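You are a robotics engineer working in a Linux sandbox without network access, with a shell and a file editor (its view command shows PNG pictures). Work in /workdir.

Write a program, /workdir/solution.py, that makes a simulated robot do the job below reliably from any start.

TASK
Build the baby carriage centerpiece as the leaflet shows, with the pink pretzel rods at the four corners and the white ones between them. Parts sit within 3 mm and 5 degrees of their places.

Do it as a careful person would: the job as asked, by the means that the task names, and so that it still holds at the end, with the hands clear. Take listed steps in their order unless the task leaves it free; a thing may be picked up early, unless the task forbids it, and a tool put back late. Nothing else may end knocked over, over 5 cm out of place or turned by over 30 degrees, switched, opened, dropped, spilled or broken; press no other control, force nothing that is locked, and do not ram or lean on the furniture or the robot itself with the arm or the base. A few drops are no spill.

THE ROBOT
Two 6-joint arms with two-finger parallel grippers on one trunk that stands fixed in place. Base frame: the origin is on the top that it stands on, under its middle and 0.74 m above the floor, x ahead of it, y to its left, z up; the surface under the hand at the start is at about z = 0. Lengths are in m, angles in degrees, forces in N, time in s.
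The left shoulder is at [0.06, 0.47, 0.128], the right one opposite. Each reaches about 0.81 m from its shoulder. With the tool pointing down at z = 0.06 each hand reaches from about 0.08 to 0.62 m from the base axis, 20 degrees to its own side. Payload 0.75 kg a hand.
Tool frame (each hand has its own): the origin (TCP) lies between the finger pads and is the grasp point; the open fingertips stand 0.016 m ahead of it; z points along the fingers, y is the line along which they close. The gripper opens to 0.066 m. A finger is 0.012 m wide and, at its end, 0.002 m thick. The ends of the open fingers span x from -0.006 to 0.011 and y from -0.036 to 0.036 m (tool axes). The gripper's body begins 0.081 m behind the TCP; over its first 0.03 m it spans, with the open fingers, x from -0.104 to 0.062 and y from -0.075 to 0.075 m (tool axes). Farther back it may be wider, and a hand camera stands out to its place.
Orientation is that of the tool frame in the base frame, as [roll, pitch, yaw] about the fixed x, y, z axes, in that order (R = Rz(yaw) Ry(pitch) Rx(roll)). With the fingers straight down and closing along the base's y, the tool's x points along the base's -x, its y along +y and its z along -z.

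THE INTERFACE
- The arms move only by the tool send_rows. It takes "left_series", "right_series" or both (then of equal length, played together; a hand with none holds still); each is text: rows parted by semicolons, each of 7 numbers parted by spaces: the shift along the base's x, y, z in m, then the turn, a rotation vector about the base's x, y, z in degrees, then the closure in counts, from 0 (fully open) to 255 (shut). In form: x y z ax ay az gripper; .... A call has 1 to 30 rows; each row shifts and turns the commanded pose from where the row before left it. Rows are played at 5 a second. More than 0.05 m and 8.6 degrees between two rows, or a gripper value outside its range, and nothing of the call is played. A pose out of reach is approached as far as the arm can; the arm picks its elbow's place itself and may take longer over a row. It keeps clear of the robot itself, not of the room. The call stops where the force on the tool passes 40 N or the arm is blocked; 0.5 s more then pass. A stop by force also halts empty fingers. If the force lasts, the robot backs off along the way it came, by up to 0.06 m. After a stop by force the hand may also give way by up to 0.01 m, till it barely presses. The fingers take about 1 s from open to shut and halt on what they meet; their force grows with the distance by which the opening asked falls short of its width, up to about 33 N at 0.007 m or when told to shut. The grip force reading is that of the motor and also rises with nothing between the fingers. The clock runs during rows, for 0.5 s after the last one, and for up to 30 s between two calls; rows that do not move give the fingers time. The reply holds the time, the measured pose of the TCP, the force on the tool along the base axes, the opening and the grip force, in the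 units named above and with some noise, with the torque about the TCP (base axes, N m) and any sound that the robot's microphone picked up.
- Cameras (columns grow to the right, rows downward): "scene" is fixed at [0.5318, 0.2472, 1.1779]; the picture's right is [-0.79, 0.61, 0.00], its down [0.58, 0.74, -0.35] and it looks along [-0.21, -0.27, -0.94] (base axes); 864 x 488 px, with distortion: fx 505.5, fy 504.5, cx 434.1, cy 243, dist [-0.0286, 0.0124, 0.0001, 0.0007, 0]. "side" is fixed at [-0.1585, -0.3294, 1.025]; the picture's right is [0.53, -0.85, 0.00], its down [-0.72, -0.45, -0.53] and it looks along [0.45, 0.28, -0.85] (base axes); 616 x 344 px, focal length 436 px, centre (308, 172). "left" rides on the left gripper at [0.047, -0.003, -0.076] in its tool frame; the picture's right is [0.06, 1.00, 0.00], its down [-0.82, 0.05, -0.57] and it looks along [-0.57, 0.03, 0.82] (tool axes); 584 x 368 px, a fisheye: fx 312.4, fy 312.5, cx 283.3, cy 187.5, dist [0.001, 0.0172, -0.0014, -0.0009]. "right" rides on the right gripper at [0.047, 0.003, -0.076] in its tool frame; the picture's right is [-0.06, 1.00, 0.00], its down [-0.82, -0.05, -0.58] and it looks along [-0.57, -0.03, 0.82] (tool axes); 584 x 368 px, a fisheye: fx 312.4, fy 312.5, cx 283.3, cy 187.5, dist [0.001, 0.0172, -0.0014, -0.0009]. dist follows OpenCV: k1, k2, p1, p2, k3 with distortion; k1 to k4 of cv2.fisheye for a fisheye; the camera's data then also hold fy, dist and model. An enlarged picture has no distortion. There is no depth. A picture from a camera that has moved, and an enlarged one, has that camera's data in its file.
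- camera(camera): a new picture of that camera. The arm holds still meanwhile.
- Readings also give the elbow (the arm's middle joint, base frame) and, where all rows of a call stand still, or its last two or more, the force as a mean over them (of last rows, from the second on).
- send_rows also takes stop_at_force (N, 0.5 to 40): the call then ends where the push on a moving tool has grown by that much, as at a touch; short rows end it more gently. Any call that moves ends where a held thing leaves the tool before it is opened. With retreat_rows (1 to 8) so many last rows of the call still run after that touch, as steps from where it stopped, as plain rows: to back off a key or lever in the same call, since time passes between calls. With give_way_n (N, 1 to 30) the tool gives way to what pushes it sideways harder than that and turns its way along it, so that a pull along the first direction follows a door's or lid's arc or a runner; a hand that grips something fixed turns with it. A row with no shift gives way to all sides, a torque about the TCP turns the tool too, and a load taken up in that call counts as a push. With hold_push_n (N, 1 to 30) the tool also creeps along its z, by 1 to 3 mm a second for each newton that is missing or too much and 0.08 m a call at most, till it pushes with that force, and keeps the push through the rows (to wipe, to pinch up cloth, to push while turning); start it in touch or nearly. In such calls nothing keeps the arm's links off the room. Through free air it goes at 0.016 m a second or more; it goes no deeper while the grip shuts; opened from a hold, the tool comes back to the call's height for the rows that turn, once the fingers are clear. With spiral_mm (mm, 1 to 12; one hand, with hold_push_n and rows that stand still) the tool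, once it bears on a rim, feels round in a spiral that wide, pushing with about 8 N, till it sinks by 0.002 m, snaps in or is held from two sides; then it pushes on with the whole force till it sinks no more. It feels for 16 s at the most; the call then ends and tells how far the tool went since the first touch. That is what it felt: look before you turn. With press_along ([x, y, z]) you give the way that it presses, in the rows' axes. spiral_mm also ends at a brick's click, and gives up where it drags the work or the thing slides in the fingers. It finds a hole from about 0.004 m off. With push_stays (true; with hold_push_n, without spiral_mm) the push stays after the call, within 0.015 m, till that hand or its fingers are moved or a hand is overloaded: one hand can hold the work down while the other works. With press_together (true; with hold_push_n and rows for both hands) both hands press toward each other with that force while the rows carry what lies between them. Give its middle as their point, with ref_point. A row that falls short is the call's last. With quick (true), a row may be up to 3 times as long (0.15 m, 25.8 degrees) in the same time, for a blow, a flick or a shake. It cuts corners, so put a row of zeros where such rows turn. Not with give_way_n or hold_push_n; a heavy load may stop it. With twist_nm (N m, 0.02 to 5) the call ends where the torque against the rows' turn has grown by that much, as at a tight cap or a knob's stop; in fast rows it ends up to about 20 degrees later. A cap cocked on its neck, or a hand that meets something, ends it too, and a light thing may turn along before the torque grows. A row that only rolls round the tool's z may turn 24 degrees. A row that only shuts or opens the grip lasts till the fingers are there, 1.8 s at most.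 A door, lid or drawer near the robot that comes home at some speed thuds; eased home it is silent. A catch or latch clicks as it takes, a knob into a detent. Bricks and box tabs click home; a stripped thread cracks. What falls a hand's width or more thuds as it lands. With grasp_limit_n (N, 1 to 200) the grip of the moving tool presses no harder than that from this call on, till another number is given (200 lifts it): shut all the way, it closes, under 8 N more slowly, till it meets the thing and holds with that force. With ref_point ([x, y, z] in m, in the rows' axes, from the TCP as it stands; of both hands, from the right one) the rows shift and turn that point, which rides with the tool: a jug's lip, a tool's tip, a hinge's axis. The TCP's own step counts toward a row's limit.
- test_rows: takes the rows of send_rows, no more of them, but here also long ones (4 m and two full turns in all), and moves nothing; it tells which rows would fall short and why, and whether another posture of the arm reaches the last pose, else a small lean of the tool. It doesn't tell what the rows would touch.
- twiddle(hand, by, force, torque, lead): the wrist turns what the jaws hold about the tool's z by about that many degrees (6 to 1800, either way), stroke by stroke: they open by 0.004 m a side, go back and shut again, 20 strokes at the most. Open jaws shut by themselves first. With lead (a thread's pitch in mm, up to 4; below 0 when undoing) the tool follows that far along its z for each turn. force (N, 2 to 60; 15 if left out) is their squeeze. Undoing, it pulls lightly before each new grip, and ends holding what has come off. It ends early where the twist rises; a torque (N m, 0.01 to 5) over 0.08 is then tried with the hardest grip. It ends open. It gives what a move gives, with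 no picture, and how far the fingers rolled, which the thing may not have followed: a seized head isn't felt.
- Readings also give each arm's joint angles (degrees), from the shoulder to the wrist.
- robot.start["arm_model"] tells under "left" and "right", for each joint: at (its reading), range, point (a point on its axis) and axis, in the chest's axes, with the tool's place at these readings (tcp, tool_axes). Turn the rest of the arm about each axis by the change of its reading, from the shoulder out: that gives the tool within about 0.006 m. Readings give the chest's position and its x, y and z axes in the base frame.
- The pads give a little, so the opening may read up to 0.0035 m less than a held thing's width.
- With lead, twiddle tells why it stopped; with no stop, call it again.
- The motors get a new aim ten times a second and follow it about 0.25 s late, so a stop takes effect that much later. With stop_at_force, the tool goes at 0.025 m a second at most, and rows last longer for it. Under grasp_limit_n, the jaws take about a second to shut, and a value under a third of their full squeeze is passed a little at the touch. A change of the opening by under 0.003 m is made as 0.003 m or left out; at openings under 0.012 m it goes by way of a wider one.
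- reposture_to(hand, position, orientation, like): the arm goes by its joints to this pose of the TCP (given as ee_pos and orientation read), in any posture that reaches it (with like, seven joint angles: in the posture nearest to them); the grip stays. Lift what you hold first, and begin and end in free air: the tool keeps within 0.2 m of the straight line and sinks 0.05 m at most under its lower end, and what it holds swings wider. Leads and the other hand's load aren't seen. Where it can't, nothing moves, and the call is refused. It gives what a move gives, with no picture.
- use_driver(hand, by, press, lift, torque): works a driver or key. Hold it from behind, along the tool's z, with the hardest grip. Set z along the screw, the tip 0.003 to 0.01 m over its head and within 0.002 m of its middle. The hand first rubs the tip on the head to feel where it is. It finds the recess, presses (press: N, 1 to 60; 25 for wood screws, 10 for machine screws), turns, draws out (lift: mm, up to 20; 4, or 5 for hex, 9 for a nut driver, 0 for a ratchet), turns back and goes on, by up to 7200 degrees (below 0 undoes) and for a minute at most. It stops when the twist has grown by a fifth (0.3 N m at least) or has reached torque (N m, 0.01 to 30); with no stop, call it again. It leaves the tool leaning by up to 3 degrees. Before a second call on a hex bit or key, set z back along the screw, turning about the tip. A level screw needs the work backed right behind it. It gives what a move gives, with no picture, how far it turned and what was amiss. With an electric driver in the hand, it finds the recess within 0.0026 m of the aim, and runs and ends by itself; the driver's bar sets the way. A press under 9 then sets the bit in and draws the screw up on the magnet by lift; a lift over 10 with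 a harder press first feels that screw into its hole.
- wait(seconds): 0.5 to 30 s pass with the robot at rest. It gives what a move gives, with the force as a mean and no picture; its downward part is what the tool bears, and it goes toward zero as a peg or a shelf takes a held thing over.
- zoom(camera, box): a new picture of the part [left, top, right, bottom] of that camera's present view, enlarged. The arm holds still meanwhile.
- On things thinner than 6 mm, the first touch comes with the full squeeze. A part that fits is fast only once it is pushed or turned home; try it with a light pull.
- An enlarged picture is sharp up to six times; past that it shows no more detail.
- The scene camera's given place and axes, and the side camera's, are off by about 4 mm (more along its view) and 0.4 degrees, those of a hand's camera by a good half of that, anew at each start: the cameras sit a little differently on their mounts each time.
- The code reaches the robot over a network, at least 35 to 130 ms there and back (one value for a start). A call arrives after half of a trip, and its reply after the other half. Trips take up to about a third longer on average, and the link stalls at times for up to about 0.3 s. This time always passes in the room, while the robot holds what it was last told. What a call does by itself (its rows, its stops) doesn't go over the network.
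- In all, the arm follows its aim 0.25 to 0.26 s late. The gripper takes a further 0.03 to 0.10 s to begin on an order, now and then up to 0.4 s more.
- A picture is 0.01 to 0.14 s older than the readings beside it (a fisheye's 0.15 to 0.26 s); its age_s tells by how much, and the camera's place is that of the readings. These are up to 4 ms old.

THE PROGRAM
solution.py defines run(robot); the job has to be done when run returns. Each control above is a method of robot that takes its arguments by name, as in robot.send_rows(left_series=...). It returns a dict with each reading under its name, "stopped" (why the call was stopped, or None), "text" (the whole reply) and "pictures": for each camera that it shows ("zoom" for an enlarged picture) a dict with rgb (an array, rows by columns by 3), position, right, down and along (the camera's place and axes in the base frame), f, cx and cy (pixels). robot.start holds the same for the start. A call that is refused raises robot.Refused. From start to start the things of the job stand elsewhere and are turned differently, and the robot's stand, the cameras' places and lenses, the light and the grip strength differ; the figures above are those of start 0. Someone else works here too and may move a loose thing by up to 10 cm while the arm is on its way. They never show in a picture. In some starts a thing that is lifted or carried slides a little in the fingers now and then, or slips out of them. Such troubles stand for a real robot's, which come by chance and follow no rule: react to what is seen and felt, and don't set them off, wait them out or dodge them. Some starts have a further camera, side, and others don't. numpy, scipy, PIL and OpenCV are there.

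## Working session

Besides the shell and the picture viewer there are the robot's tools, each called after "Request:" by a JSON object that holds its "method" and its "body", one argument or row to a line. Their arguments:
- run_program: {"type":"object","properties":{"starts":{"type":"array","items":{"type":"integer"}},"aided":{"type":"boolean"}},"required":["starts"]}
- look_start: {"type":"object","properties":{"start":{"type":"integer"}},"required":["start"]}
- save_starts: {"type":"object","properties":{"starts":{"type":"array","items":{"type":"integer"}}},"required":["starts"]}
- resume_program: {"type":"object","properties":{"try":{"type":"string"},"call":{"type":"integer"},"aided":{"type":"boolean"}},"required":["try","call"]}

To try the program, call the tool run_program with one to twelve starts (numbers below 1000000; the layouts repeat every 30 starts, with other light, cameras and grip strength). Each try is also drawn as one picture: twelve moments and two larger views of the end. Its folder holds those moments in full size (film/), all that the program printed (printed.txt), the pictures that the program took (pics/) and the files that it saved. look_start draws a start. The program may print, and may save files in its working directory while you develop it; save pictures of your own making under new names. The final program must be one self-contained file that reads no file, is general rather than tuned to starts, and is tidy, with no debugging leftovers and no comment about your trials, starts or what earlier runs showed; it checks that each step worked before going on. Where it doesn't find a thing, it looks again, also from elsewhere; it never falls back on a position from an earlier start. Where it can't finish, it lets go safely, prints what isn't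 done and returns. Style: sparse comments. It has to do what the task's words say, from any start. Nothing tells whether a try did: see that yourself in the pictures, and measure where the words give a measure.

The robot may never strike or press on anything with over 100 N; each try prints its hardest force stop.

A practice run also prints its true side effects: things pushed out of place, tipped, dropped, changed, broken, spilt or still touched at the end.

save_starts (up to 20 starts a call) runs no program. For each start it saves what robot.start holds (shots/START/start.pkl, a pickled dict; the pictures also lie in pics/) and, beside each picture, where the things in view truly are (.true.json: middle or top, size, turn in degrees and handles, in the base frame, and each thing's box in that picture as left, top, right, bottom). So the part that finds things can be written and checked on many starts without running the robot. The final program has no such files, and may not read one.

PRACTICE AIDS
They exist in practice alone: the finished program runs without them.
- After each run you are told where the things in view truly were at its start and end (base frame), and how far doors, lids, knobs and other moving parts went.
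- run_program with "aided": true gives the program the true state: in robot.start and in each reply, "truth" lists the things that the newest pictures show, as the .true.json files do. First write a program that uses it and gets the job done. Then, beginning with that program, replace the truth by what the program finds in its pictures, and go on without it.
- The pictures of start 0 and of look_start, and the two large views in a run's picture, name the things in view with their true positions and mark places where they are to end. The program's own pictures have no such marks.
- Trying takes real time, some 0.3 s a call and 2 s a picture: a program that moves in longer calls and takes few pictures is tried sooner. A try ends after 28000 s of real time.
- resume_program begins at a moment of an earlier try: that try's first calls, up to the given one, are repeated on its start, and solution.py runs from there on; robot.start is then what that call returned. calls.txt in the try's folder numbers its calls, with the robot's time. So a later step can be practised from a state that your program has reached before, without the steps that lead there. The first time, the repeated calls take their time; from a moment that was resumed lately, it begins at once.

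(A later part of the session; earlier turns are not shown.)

```bash
cd /workdir && ls && wc -l src/*.py && cat src/a_base.py src/b_vision.py
```

```text
build.sh
calib.py
dev.py
mont.py
pics
plt.py
py
runs
rv.py
shots
solution.py
src
start0
state.py
sub.py
tmp
  146 src/a_base.py
  355 src/b_vision.py
  281 src/c_parts.py
   86 src/d_search.py
   98 src/e_belief.py
  157 src/f_arm.py
  121 src/g_plan.py
  293 src/h_world.py
  334 src/i_job.py
 1871 total
"""Builds the baby carriage centerpiece: model-based vision steers two soft arms through the leaflet's ten steps."""
from functools import cached_property

import cv2
import numpy as np
from scipy import ndimage
from scipy.linalg import block_diag
from scipy.spatial import ConvexHull
from scipy.spatial.distance import cdist
from scipy.spatial.transform import Rotation

MM = 0.001
DEG = np.pi / 180
EX, EY, EZ = np.eye(3)


class Failed(Exception):
    pass


def trace(*words):
    pass


# ---------------------------------------------------------------- poses

def unit(v):
    v = np.asarray(v, float)
    return v / np.maximum(np.linalg.norm(v, axis=-1, keepdims=True), 1e-12)


def rot(v):
    return cv2.Rodrigues(np.asarray(v, float))[0]


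def rotvec(R):
    return Rotation.from_matrix(R[:3, :3]).as_rotvec()


def pose(p=(0, 0, 0), R=None):
    T = np.eye(4)
    T[:3, 3] = p
    if R is not None:
        T[:3, :3] = R
    return T


def shift(x=0.0, y=0.0, z=0.0):
    return pose((x, y, z))


def turn(axis, angle):
    return pose(R=rot(np.asarray(axis, float) * angle))


def flat(x, y, yaw, z=0.0):
    return pose((x, y, z), rot(EZ * yaw))


def inv(T):
    R = T[:3, :3].T
    return pose(-R @ T[:3, 3], R)


def apply(T, P):
    return np.asarray(P, float) @ T[:3, :3].T + T[:3, 3]


def yaw_of(T):
    return np.arctan2(T[1, 0], T[0, 0])


def wrap(a, period=2 * np.pi):
    return (a + period / 2) % period - period / 2


def twist(v):
    return pose(v[:3], rot(v[3:]))


def untwist(T):
    return np.r_[T[:3, 3], rotvec(T)]


def gap(A, B):
    return np.linalg.norm(A[:3, 3] - B[:3, 3]), np.linalg.norm(rotvec(inv(A) @ B))


def blend(A, B, s):
    return pose(A[:3, 3] + s * (B[:3, 3] - A[:3, 3]), A[:3, :3] @ rot(s * rotvec(inv(A) @ B)))


def tool_pose(p, along, closing):
    z = unit(along)
    y = unit(np.asarray(closing, float) - z * np.dot(closing, z))
    return pose(p, np.c_[np.cross(y, z), y, z])


# ---------------------------------------------------------------- kinematics

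SHOULDER = {'left': np.array([0.06, 0.47, 0.128]), 'right': np.array([0.06, -0.47, 0.128])}
SPIN = {'left': np.array([-1, 1, 1, -1, 1, -1.0]), 'right': np.ones(6)}
ELBOW_X, UPPER, FORE, HAND = 0.0595, 0.3, 0.3, 0.1998
Q_LOW = np.array([-175, -104, 2, -175, -105, -175]) * DEG
Q_HIGH = np.array([175, 70, 178, 175, 126, 175]) * DEG


def chain(side, q):
    """Frames of the six joints and of the tool."""
    steps = (SHOULDER[side], (0, 0, 0), (ELBOW_X, 0, UPPER), (0, 0, 0.2), (0, 0, FORE - 0.2), (0, 0, 0.105))
    T, frames = np.eye(4), []
    for step, axis, angle in zip(steps, (EZ, EY, EY, EZ, EY, EZ), q):
        T = T @ pose(step, rot(axis * angle))
        frames.append(T)
    return frames + [T @ shift(z=HAND - 0.105)]


def fk(side, q):
    return chain(side, q)[-1]


def jacobian(side, q):
    frames = chain(side, q)
    axes = np.array([f[:3, k] for f, k in zip(frames, (2, 1, 1, 2, 1, 2))])
    arms = frames[-1][:3, 3] - np.array([f[:3, 3] for f in frames[:6]])
    return np.r_[np.cross(axes, arms).T, axes.T]


def ik(side, T, near=None):
    """Elbow-up joint angles for a tool pose, or None if it is out of reach."""
    w = T[:3, 3] - HAND * T[:3, 2] - SHOULDER[side]
    upper, lean = np.hypot(ELBOW_X, UPPER), np.arctan2(ELBOW_X, UPPER)
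    c = (w @ w - upper ** 2 - FORE ** 2) / (2 * upper * FORE)
    if abs(c) > 1:
        return None
    bend = np.arccos(c)
    q1 = np.arctan2(w[1], w[0])
    q2 = np.arctan2(np.hypot(w[0], w[1]), w[2]) - np.arctan2(FORE * np.sin(bend), upper + FORE * c) - lean
    q3 = bend + lean
    M = (rot(EZ * q1) @ rot(EY * (q2 + q3))).T @ T[:3, :3]
    q4, q5, q6 = np.arctan2(M[1, 2], M[0, 2]), np.arccos(np.clip(M[2, 2], -1, 1)), np.arctan2(M[2, 1], -M[2, 0])
    q = np.array([q1, q2, q3, q4, q5, q6])
    if near is None:
        return q
    both = [near + wrap(s - near) for s in (q, np.array([q1, q2, q3, q4 + np.pi, -q5, q6 + np.pi]))]
    return min(both, key=lambda s: np.abs(s - near).sum())


# ---------------------------------------------------------------- pictures

OPPONENTS = np.float32([[0.33, 1.6, 0.7], [0.34, -1.6, 0.7], [0.33, 0, -1.4]])


class View:
    """A picture and its camera; T is the camera's pose in whatever frame the caller works in."""

    def __init__(self, pic):
        self.rgb = np.asarray(pic['rgb'])
        u, _, vt = np.linalg.svd(np.c_[pic['right'], pic['down'], pic['along']])
        self.T = pose(pic['position'], u @ vt)
        self.f = float(pic['f'])
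        self.focal = np.array([self.f, pic.get('fy', self.f)])
        self.centre = np.array([pic['cx'], pic['cy']]) - 0.5
        self.lens, self.dist = pic.get('model'), pic.get('dist')
        self.size = np.array(self.rgb.shape[1::-1])
        self.slopes = {}

    def pixels(self, P):
        C = (np.asarray(P, float).reshape(-1, 3) - self.T[:3, 3]) @ self.T[:3, :3]
        xy = C[:, :2] / np.maximum(C[:, 2:], 1e-4)
        r2 = (xy ** 2).sum(1, keepdims=True)
        if self.lens == 'fisheye':
            xy = xy * fisheye_gain(r2, self.dist)
        elif self.lens:
            k1, k2, p1, p2, k3 = self.dist
            r2 = np.minimum(r2, 2.0)
            x, y = xy[:, :1], xy[:, 1:]
            xy = xy * (1 + r2 * (k1 + r2 * (k2 + r2 * k3))) + np.c_[
                2 * p1 * x * y + p2 * (r2 + 2 * x * x), p1 * (r2 + 2 * y * y) + 2 * p2 * x * y]
        return xy * self.focal + self.centre

    def inside(self, uv, margin=0):
        return ((uv > margin) & (uv < self.size - 1 - margin)).all(-1)

    @cached_property
    def glare(self):
        """1 where the picture is burnt out, so that no edge could show."""
        return cv2.erode((cv2.blur(self.rgb.min(2), (3, 3)) > 244).astype(np.uint8), np.ones((5, 5), np.uint8))

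    def slope(self, blur):
        """Colour gradients, in units of what a faint edge gives."""
        if blur not in self.slopes:
            c = np.log(cv2.GaussianBlur(self.rgb.astype(np.float32), (0, 0), blur) + 24)
            c = c @ OPPONENTS * np.float32(blur + 0.5)
            self.slopes[blur] = [cv2.Sobel(c, -1, i, 1 - i, ksize=3, scale=1 / (8 * 0.016)) for i in (1, 0)]
        return self.slopes[blur]


def fisheye_gain(r2, dist):
    r = np.sqrt(r2) + 1e-9
    t = np.arctan(r)
    return t * (1 + sum(k * t ** (2 * i + 2) for i, k in enumerate(dist))) / r


def sample(image, uv):
    uv = np.asarray(uv, np.float32)
    flat_uv = uv.reshape(-1, 2)
    padded = np.zeros((-(-len(flat_uv) // 1024) * 1024, 2), np.float32)
    padded[:len(flat_uv)] = flat_uv
    got = cv2.remap(image, padded.reshape(-1, 1024, 2), None, cv2.INTER_LINEAR, borderMode=cv2.BORDER_CONSTANT)
    return got.reshape(len(padded), -1)[:len(flat_uv)].reshape(uv.shape[:-1] + image.shape[2:])


# ---------------------------------------------------------------- solids

WOOD, DOWEL, WHITE, PINK, TEAL, DARK, BOARD, CRUST, COATING, FINGER, ROBOT = range(1, 12)


class Shape:
    """A union of convex solids, with the lines at which it may show an edge."""

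    def __init__(self):
        self.hulls, self.tubes, self.lines, self.outlines = [], [], [], []

    def prism(self, corners, z0, z1, paint, T=np.eye(4), weight=1.0, creases=True):
        c = np.asarray(corners, float)
        d = np.roll(c, -1, 0) - c
        if (c[:, 0] * d[:, 1] - c[:, 1] * d[:, 0]).sum() < 0:
            return self.prism(c[::-1], z0, z1, paint, T, weight, creases)
        low, high = (apply(T, np.c_[c, np.full(len(c), z)]) for z in (z0, z1))
        normals = np.r_[unit(np.c_[d[:, 1], -d[:, 0], np.zeros(len(c))]), [-EZ, EZ]] @ T[:3, :3].T
        self.hulls.append((normals, (normals * np.r_[low, low[:1], high[:1]]).sum(1), paint, np.r_[low, high]))
        if weight:
            for a, b in [(low, np.roll(low, -1, 0)), (high, np.roll(high, -1, 0))] + [(low, high)] * creases:
                self.lines += [(p, q, weight) for p, q in zip(a, b)]
        return self

    def box(self, x, y, z, paint, T=np.eye(4), weight=1.0):
        return self.prism([(x[0], y[0]), (x[1], y[0]), (x[1], y[1]), (x[0], y[1])], min(z), max(z), paint, T, weight)

    def frustum(self, low, high, paint, weight=1.0):
        """The solid between two matching rings of corners."""
        c = np.r_[low, high]
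        planes = np.unique(ConvexHull(c).equations.round(7), axis=0)
        self.hulls.append((planes[:, :3], -planes[:, 3], paint, c))
        if weight:
            for a, b in ((low, np.roll(low, -1, 0)), (high, np.roll(high, -1, 0)), (low, high)):
                self.lines += [(p, q, weight) for p, q in zip(a, b)]
        return self

    def ring(self, centre, axis, r, weight=1.0):
        u = unit(np.cross(axis, EX if abs(axis[0]) < 0.9 else EY))
        a = np.linspace(0, 2 * np.pi, 25 if r < 0.01 else 61)[:, None]
        r = r * (1 + a[1, 0] ** 2 / 12)
        p = np.asarray(centre) + r * (np.cos(a) * u + np.sin(a) * np.cross(axis, u))
        self.lines += [(s, e, weight) for s, e in zip(p, p[1:])]
        return self

    def tube(self, a, b, r, paint, weight=1.0, rings=(1, 1), r_end=None):
        a, b, r_end = np.asarray(a, float), np.asarray(b, float), r if r_end is None else r_end
        self.tubes.append((a, b, r, r_end, paint))
        if weight:
            self.outlines.append((a, b, r, r_end, weight))
        for end, radius, shown in zip((a, b), (r, r_end), rings):
            if shown and weight:
                self.ring(end, unit(b - a), radius, weight * shown)
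        return self

    def hole(self, centre, axis, r, weight=1.0):
        centre = np.asarray(centre, float)
        self.tubes.append((centre - 2e-5 * axis, centre + 2e-5 * axis, r, r, DARK))
        return self.ring(centre, axis, r, weight)

    def add(self, other, T=np.eye(4), weight=1.0):
        R = T[:3, :3]
        self.hulls += [(n @ R.T, d + n @ R.T @ T[:3, 3], p, apply(T, c)) for n, d, p, c in other.hulls]
        self.tubes += [(apply(T, a), apply(T, b), r, e, p) for a, b, r, e, p in other.tubes]
        if weight:
            self.lines += [(apply(T, a), apply(T, b), w * weight) for a, b, w in other.lines]
            self.outlines += [(apply(T, a), apply(T, b), r, e, w * weight) for a, b, r, e, w in other.outlines]
        return self

    def corners(self):
        pts = [c for _, _, _, c in self.hulls]
        for a, b, r, e, _ in self.tubes:
            pad = max(r, e) * np.sqrt(np.maximum(1 - unit(b - a) ** 2, 0))
            pts.append([a - pad, a + pad, b - pad, b + pad])
        return np.concatenate(pts)

    @cached_property
    def bounds(self):
        c = self.corners()
        middle = (c.min(0) + c.max(0)) / 2
        return middle, np.linalg.norm(c.max(0) - middle)

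    def cast(self, eye, D):
        """Nearest hit of the unit rays D from eye: distance, paint and normal."""
        best, paint, normal = np.full(len(D), np.inf), np.zeros(len(D), int), np.zeros((len(D), 3))

        def near(centre, radius):
            c = centre - eye
            along = D @ c
            return np.flatnonzero((c @ c - along ** 2 < radius ** 2) & (along > -radius))

        def take(rows, hit, t, n, p):
            hit &= (t > 1e-4) & (t < best[rows])
            best[rows[hit]], paint[rows[hit]], normal[rows[hit]] = t[hit], p, n[hit]

        with np.errstate(all='ignore'):
            for n, d, p, c in self.hulls:
                mid = c.mean(0)
                rows = near(mid, np.linalg.norm(c - mid, axis=1).max() * 1.01)
                if len(rows):
                    rate = D[rows] @ n.T
                    t = (d - n @ eye) / rate
                    enter = np.where(rate < 0, t, -np.inf)
                    t0 = enter.max(1)
                    take(rows, t0 <= np.where(rate >= 0, t, np.inf).min(1), t0, n[enter.argmax(1)], p)
            for a, b, r0, r1, p in self.tubes:
                length = np.linalg.norm(b - a)
                rows = near((a + b) / 2, np.hypot(length / 2, max(r0, r1)) * 1.01)
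                if not len(rows):
                    continue
                k, o, d = (b - a) / length, eye - a, D[rows]
                oz, dz, taper = o @ k, d @ k, (r1 - r0) / length
                op, dp, ro = o - oz * k, d - dz[:, None] * k, r0 + taper * (o @ k)
                A, B = (dp ** 2).sum(1) - (taper * dz) ** 2, dp @ op - ro * taper * dz
                t = (-B - np.sqrt(B * B - A * (op @ op - ro * ro))) / A
                z = oz + t * dz
                take(rows, (z >= 0) & (z <= length), t, unit(unit(op + t[:, None] * dp) - taper * k), p)
                for z, r, sign in ((0, r0, -1), (length, r1, 1)):
                    t = (z - oz) / dz
                    hit = (((op + t[:, None] * dp) ** 2).sum(1) <= r * r) & (sign * dz < 0)
                    take(rows, hit, t, np.tile(sign * k, (len(rows), 1)), p)
        return best, paint, normal

    def edge_points(self, eye, pitch):
        """Points on all lines and outlines, about pitch radians apart as seen from eye."""
        lines = list(self.lines)
        for a, b, r0, r1, w in self.outlines:
            length = np.linalg.norm(b - a)
            k = (b - a) / length
            z = (eye - a) @ k
            out = eye - a - z * k
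            c = (r0 + (r1 - r0) / length * z) / max(np.linalg.norm(out), 1e-9)
            if abs(c) < 1:
                for sign in (1, -1):
                    n = c * unit(out) + sign * np.sqrt(1 - c * c) * np.cross(k, unit(out))
                    lines.append((a + r0 * n, b + r1 * n, w))
        A, B, W = (np.array(x) for x in zip(*lines))
        span = np.linalg.norm(unit(A - eye) - unit(B - eye), axis=1) / pitch
        marks = np.r_[0, np.cumsum(span)]
        at = np.arange(0.5, marks[-1])
        i = np.searchsorted(marks, at) - 1
        return A[i] + ((at - marks[i]) / span[i])[:, None] * (B - A)[i], unit(B - A)[i], W[i]


def cast_all(things, eye, D):
    best, paint, normal = np.full(len(D), np.inf), np.zeros(len(D), int), np.zeros((len(D), 3))
    for shape, T in things:
        centre, radius = shape.bounds
        c = apply(T, centre) - eye
        rows = np.flatnonzero(c @ c - np.maximum(D @ c, 0) ** 2 < radius ** 2)
        if len(rows):
            t, p, n = shape.cast(apply(inv(T), eye), D[rows] @ T[:3, :3])
            hit = t < best[rows]
            best[rows[hit]], paint[rows[hit]], normal[rows[hit]] = t[hit], p[hit], n[hit] @ T[:3, :3].T
    return best, paint, normal


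# ---------------------------------------------------------------- fitting shapes to edges

class Edges:
    """The visible edge points of a shape in one view."""

    def __init__(self, shape, T, view, others=(), step=5.0):
        eye = view.T[:3, 3]
        P, along, weight = shape.edge_points(apply(inv(T), eye), step / view.f)
        keep = view.inside(view.pixels(apply(T, P)), 4) & ((apply(T, P) - eye) @ view.T[:3, 2] > 0.01)
        P, along, weight = P[keep], along[keep], weight[keep]
        depth = np.linalg.norm(apply(T, P) - eye, axis=1)
        ray = unit(apply(T, P) - eye)
        across = unit(np.cross(ray, along @ T[:3, :3].T))
        n, lean = len(P), max(0.8 / view.f, 0.0004)
        t, paint, normal = cast_all([(shape, T), *others], eye, unit(np.r_[ray + lean * across, ray - lean * across]))
        t, paint, normal = t.reshape(2, n), paint.reshape(2, n), normal.reshape(2, n, 3)
        slack = 0.0006 + depth * lean / np.maximum(np.abs((normal * ray).sum(2)), 0.08) * 2.4
        jump = np.abs(np.minimum(t[0], 9) - np.minimum(t[1], 9)) > slack.sum(0) + 0.002
        crease = (normal[0] * normal[1]).sum(1) < 0.8
        keep = (t > depth - slack).all(0) & (t < depth + slack).any(0) & (paint != ROBOT).all(0)
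        keep &= (paint[0] != paint[1]) | jump | crease
        self.view, self.P, self.along, self.paint = view, P[keep], along[keep], paint[:, keep]
        self.across, self.depth = across[keep], depth[keep]
        self.weight = (weight * np.where(paint[0] != paint[1], 1.0, 0.6))[keep]
        self.place(T)

    def place(self, T):
        W = apply(T, self.P)
        self.uv = self.view.pixels(W)
        tangent = unit(self.view.pixels(W + 1e-4 * self.along @ T[:3, :3].T) - self.uv)
        self.normal = np.c_[-tangent[:, 1], tangent[:, 0]]
        self.normal *= np.sign(((self.view.pixels(W + 1e-4 * self.across) - self.uv) * self.normal).sum(1))[:, None]
        g = np.stack([((self.view.pixels(W + 1e-5 * T[:3, k]) - self.uv) * self.normal).sum(1) for k in range(3)], 1) / 1e-5
        self.J = np.c_[g, np.cross(self.P, g)]

    def strength(self, uv, blur, normal=None):
        """Edge strength across the model's edges at the pixels uv (points by places by 2)."""
        n = (self.normal if normal is None else normal)[:, None, None, :].astype(np.float32)
        gx, gy = (sample(g, uv) for g in self.view.slope(blur))
        across, along = gx * n[..., 0] + gy * n[..., 1], gx * n[..., 1] - gy * n[..., 0]
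        g = np.sqrt(np.maximum((across ** 2).sum(2) - 3 * (along ** 2).sum(2), 0))
        return g * (1 - 0.9 * (np.einsum('ijk,ik->ij', across, CONTRAST[self.paint[0], self.paint[1]]) < 0))

    def peaks(self, reach, blur):
        """Offsets in pixels and merits of the best few edges along each point's normal."""
        stride = max(1.0, blur / 1.5)
        d = np.arange(-np.ceil(reach / stride) - 1, np.ceil(reach / stride) + 2) * stride
        g = self.strength(self.uv[:, None] + d[None, :, None] * self.normal[:, None], blur)
        a, b, c = g[:, :-2], g[:, 1:-1], g[:, 2:]
        merit = np.where((b > a) & (b >= c), b * b / (b * b + 1), 0)
        offset = d[1:-1] + stride * 0.5 * (a - c) / np.minimum(a - 2 * b + c, -1e-6)
        top = np.argsort(-merit - 1e-3 * b * (merit > 0), axis=1)[:, :4]
        return np.take_along_axis(offset, top, 1), np.take_along_axis(merit, top, 1)


def contrast_table():
    """For each pair of paints, the colour direction (light, red, yellow) in which the first exceeds the second."""
    table = np.zeros((12, 12, 3), np.float32)
    rules = [(TEAL, (0, WOOD, DOWEL, WHITE, PINK, BOARD), (0, -1, 0)), (PINK, (WOOD, DOWEL, BOARD), (0, 0.5, -1)),
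             (PINK, (WHITE,), (0, 1, 0)), (PINK, (0,), (0, 1, -1)), (WHITE, (0, DARK, BOARD), (1, 0, -0.3)),
             (WHITE, (DOWEL, CRUST, WOOD), (0, -0.3, -1)), (BOARD, (DARK,), (1, 0, 0)), (WOOD, (DOWEL,), (0, -1, 0))]
    for a, others, direction in rules:
        for b in others:
            table[a, b], table[b, a] = direction, np.negative(direction)
    return table


CONTRAST = contrast_table()


class Fit:
    """A shape's pose, refined on the edges in some views; cov is that of the mean pose, in the shape's frame."""

    def __init__(self, shape, T, views, cov, others=(), reach=2 * MM, mean=None):
        self.T, mean = T, T if mean is None else mean
        prior = np.linalg.inv(cov)
        self.support, self.count = 0.0, 0
        for stage, part in enumerate((1.0, 0.45, 0.2, 0.0, 0.0)):
            if stage in (0, 2, 4):
                self.edges = [e for e in (Edges(shape, self.T, v, others) for v in views) if len(e.P) > 3]
            if not self.edges:
                return
            found = []
            for e in self.edges:
                e.place(self.T)
                scale = e.view.f / np.median(e.depth)
                px = np.clip(part * reach * scale, 2.5, 40)
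                found.append((*e.peaks(px * 1.3, 1.0 if px < 12 else 2.0), np.full(len(e.P), px), e.view.f / e.depth))
            offset, merit, px, scale = (np.concatenate(x) for x in zip(*found))
            J, weight = (np.concatenate([getattr(e, k) for e in self.edges]) for k in ('J', 'weight'))
            x, drift = np.zeros(6), untwist(inv(mean) @ self.T)
            for width in (0.6, 0.45, 0.35, 0.28, 0.28):
                sigma = (px * width)[:, None]
                vote = merit * np.exp(-0.5 * ((offset - (J @ x)[:, None]) / sigma) ** 2)
                total = vote.sum(1)
                trust, seen = weight * total / (total + 0.25), (vote * offset).sum(1) / (total + 1e-9)
                w = trust / (sigma[:, 0] ** 2 * 4)
                x = np.linalg.solve(J.T @ (J * w[:, None]) + prior, J.T @ (w * seen) - prior @ drift)
            self.T = self.T @ twist(x)
        hit = (merit * np.exp(-0.5 * (offset - (J @ x)[:, None]) ** 2 / 1.2 ** 2)).max(1)
        weight = weight * (1 - 0.75 * np.concatenate([sample(e.view.glare, e.uv) for e in self.edges]))
        self.count, self.support = len(J), float(hit @ weight / weight.sum())
        # Neighbouring points share their errors, so all of them count as a few dozen only.
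        w = trust / (0.4 ** 2 + (0.00012 * scale) ** 2) * 30 / (trust.sum() + 120)
        self.info = J.T @ (J * w[:, None])
        self.pull = J.T @ (w * (seen + J @ drift))


def spread(*sigmas):
    """Covariance from three sigmas in mm and three in degrees."""
    return np.diag((np.array(sigmas, float) * np.r_[[MM] * 3, [DEG] * 3]) ** 2)


def shift_search(shape, T, view, reach, others=(), count=1):
    """The poses, turned about the camera by up to reach pixels, at which most edges are found, with their scores."""
    e = Edges(shape, T, view, others, step=9.0)
    if len(e.P) < 8:
        return []
    stride = max(1.5, reach / 16)
    grid = np.arange(-reach, reach + 0.1, stride)
    d = np.stack(np.meshgrid(grid, grid), -1).reshape(-1, 2)
    rows = np.linspace(0, len(e.P) - 1, min(len(e.P), 300)).astype(int)
    e.paint, normal = e.paint[:, rows], e.normal[rows]
    g = e.strength(e.uv[rows, None] + d[None], float(np.clip(round(stride * 0.7), 1, 4)), normal) ** 2
    score = (e.weight[rows] @ (g / (g + 2))).reshape(len(grid), -1) / (e.weight[rows].sum() + 5)
    tops = np.flatnonzero(score == ndimage.maximum_filter(score, 3))
    centre, eye = apply(T, e.P.mean(0)), view.T[:3, 3]
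    axes = view.T[:3, :2].T
    rate = np.stack([view.pixels(centre + np.cross(a, centre - eye) * 1e-4)[0] - view.pixels(centre)[0] for a in axes], 1) / 1e-4
    best = tops[np.argsort(-score.flat[tops])[:count]]
    return [(score.flat[k], pose(eye, rot(np.linalg.solve(rate, d[k]) @ axes)) @ pose(-eye) @ T) for k in best]
```

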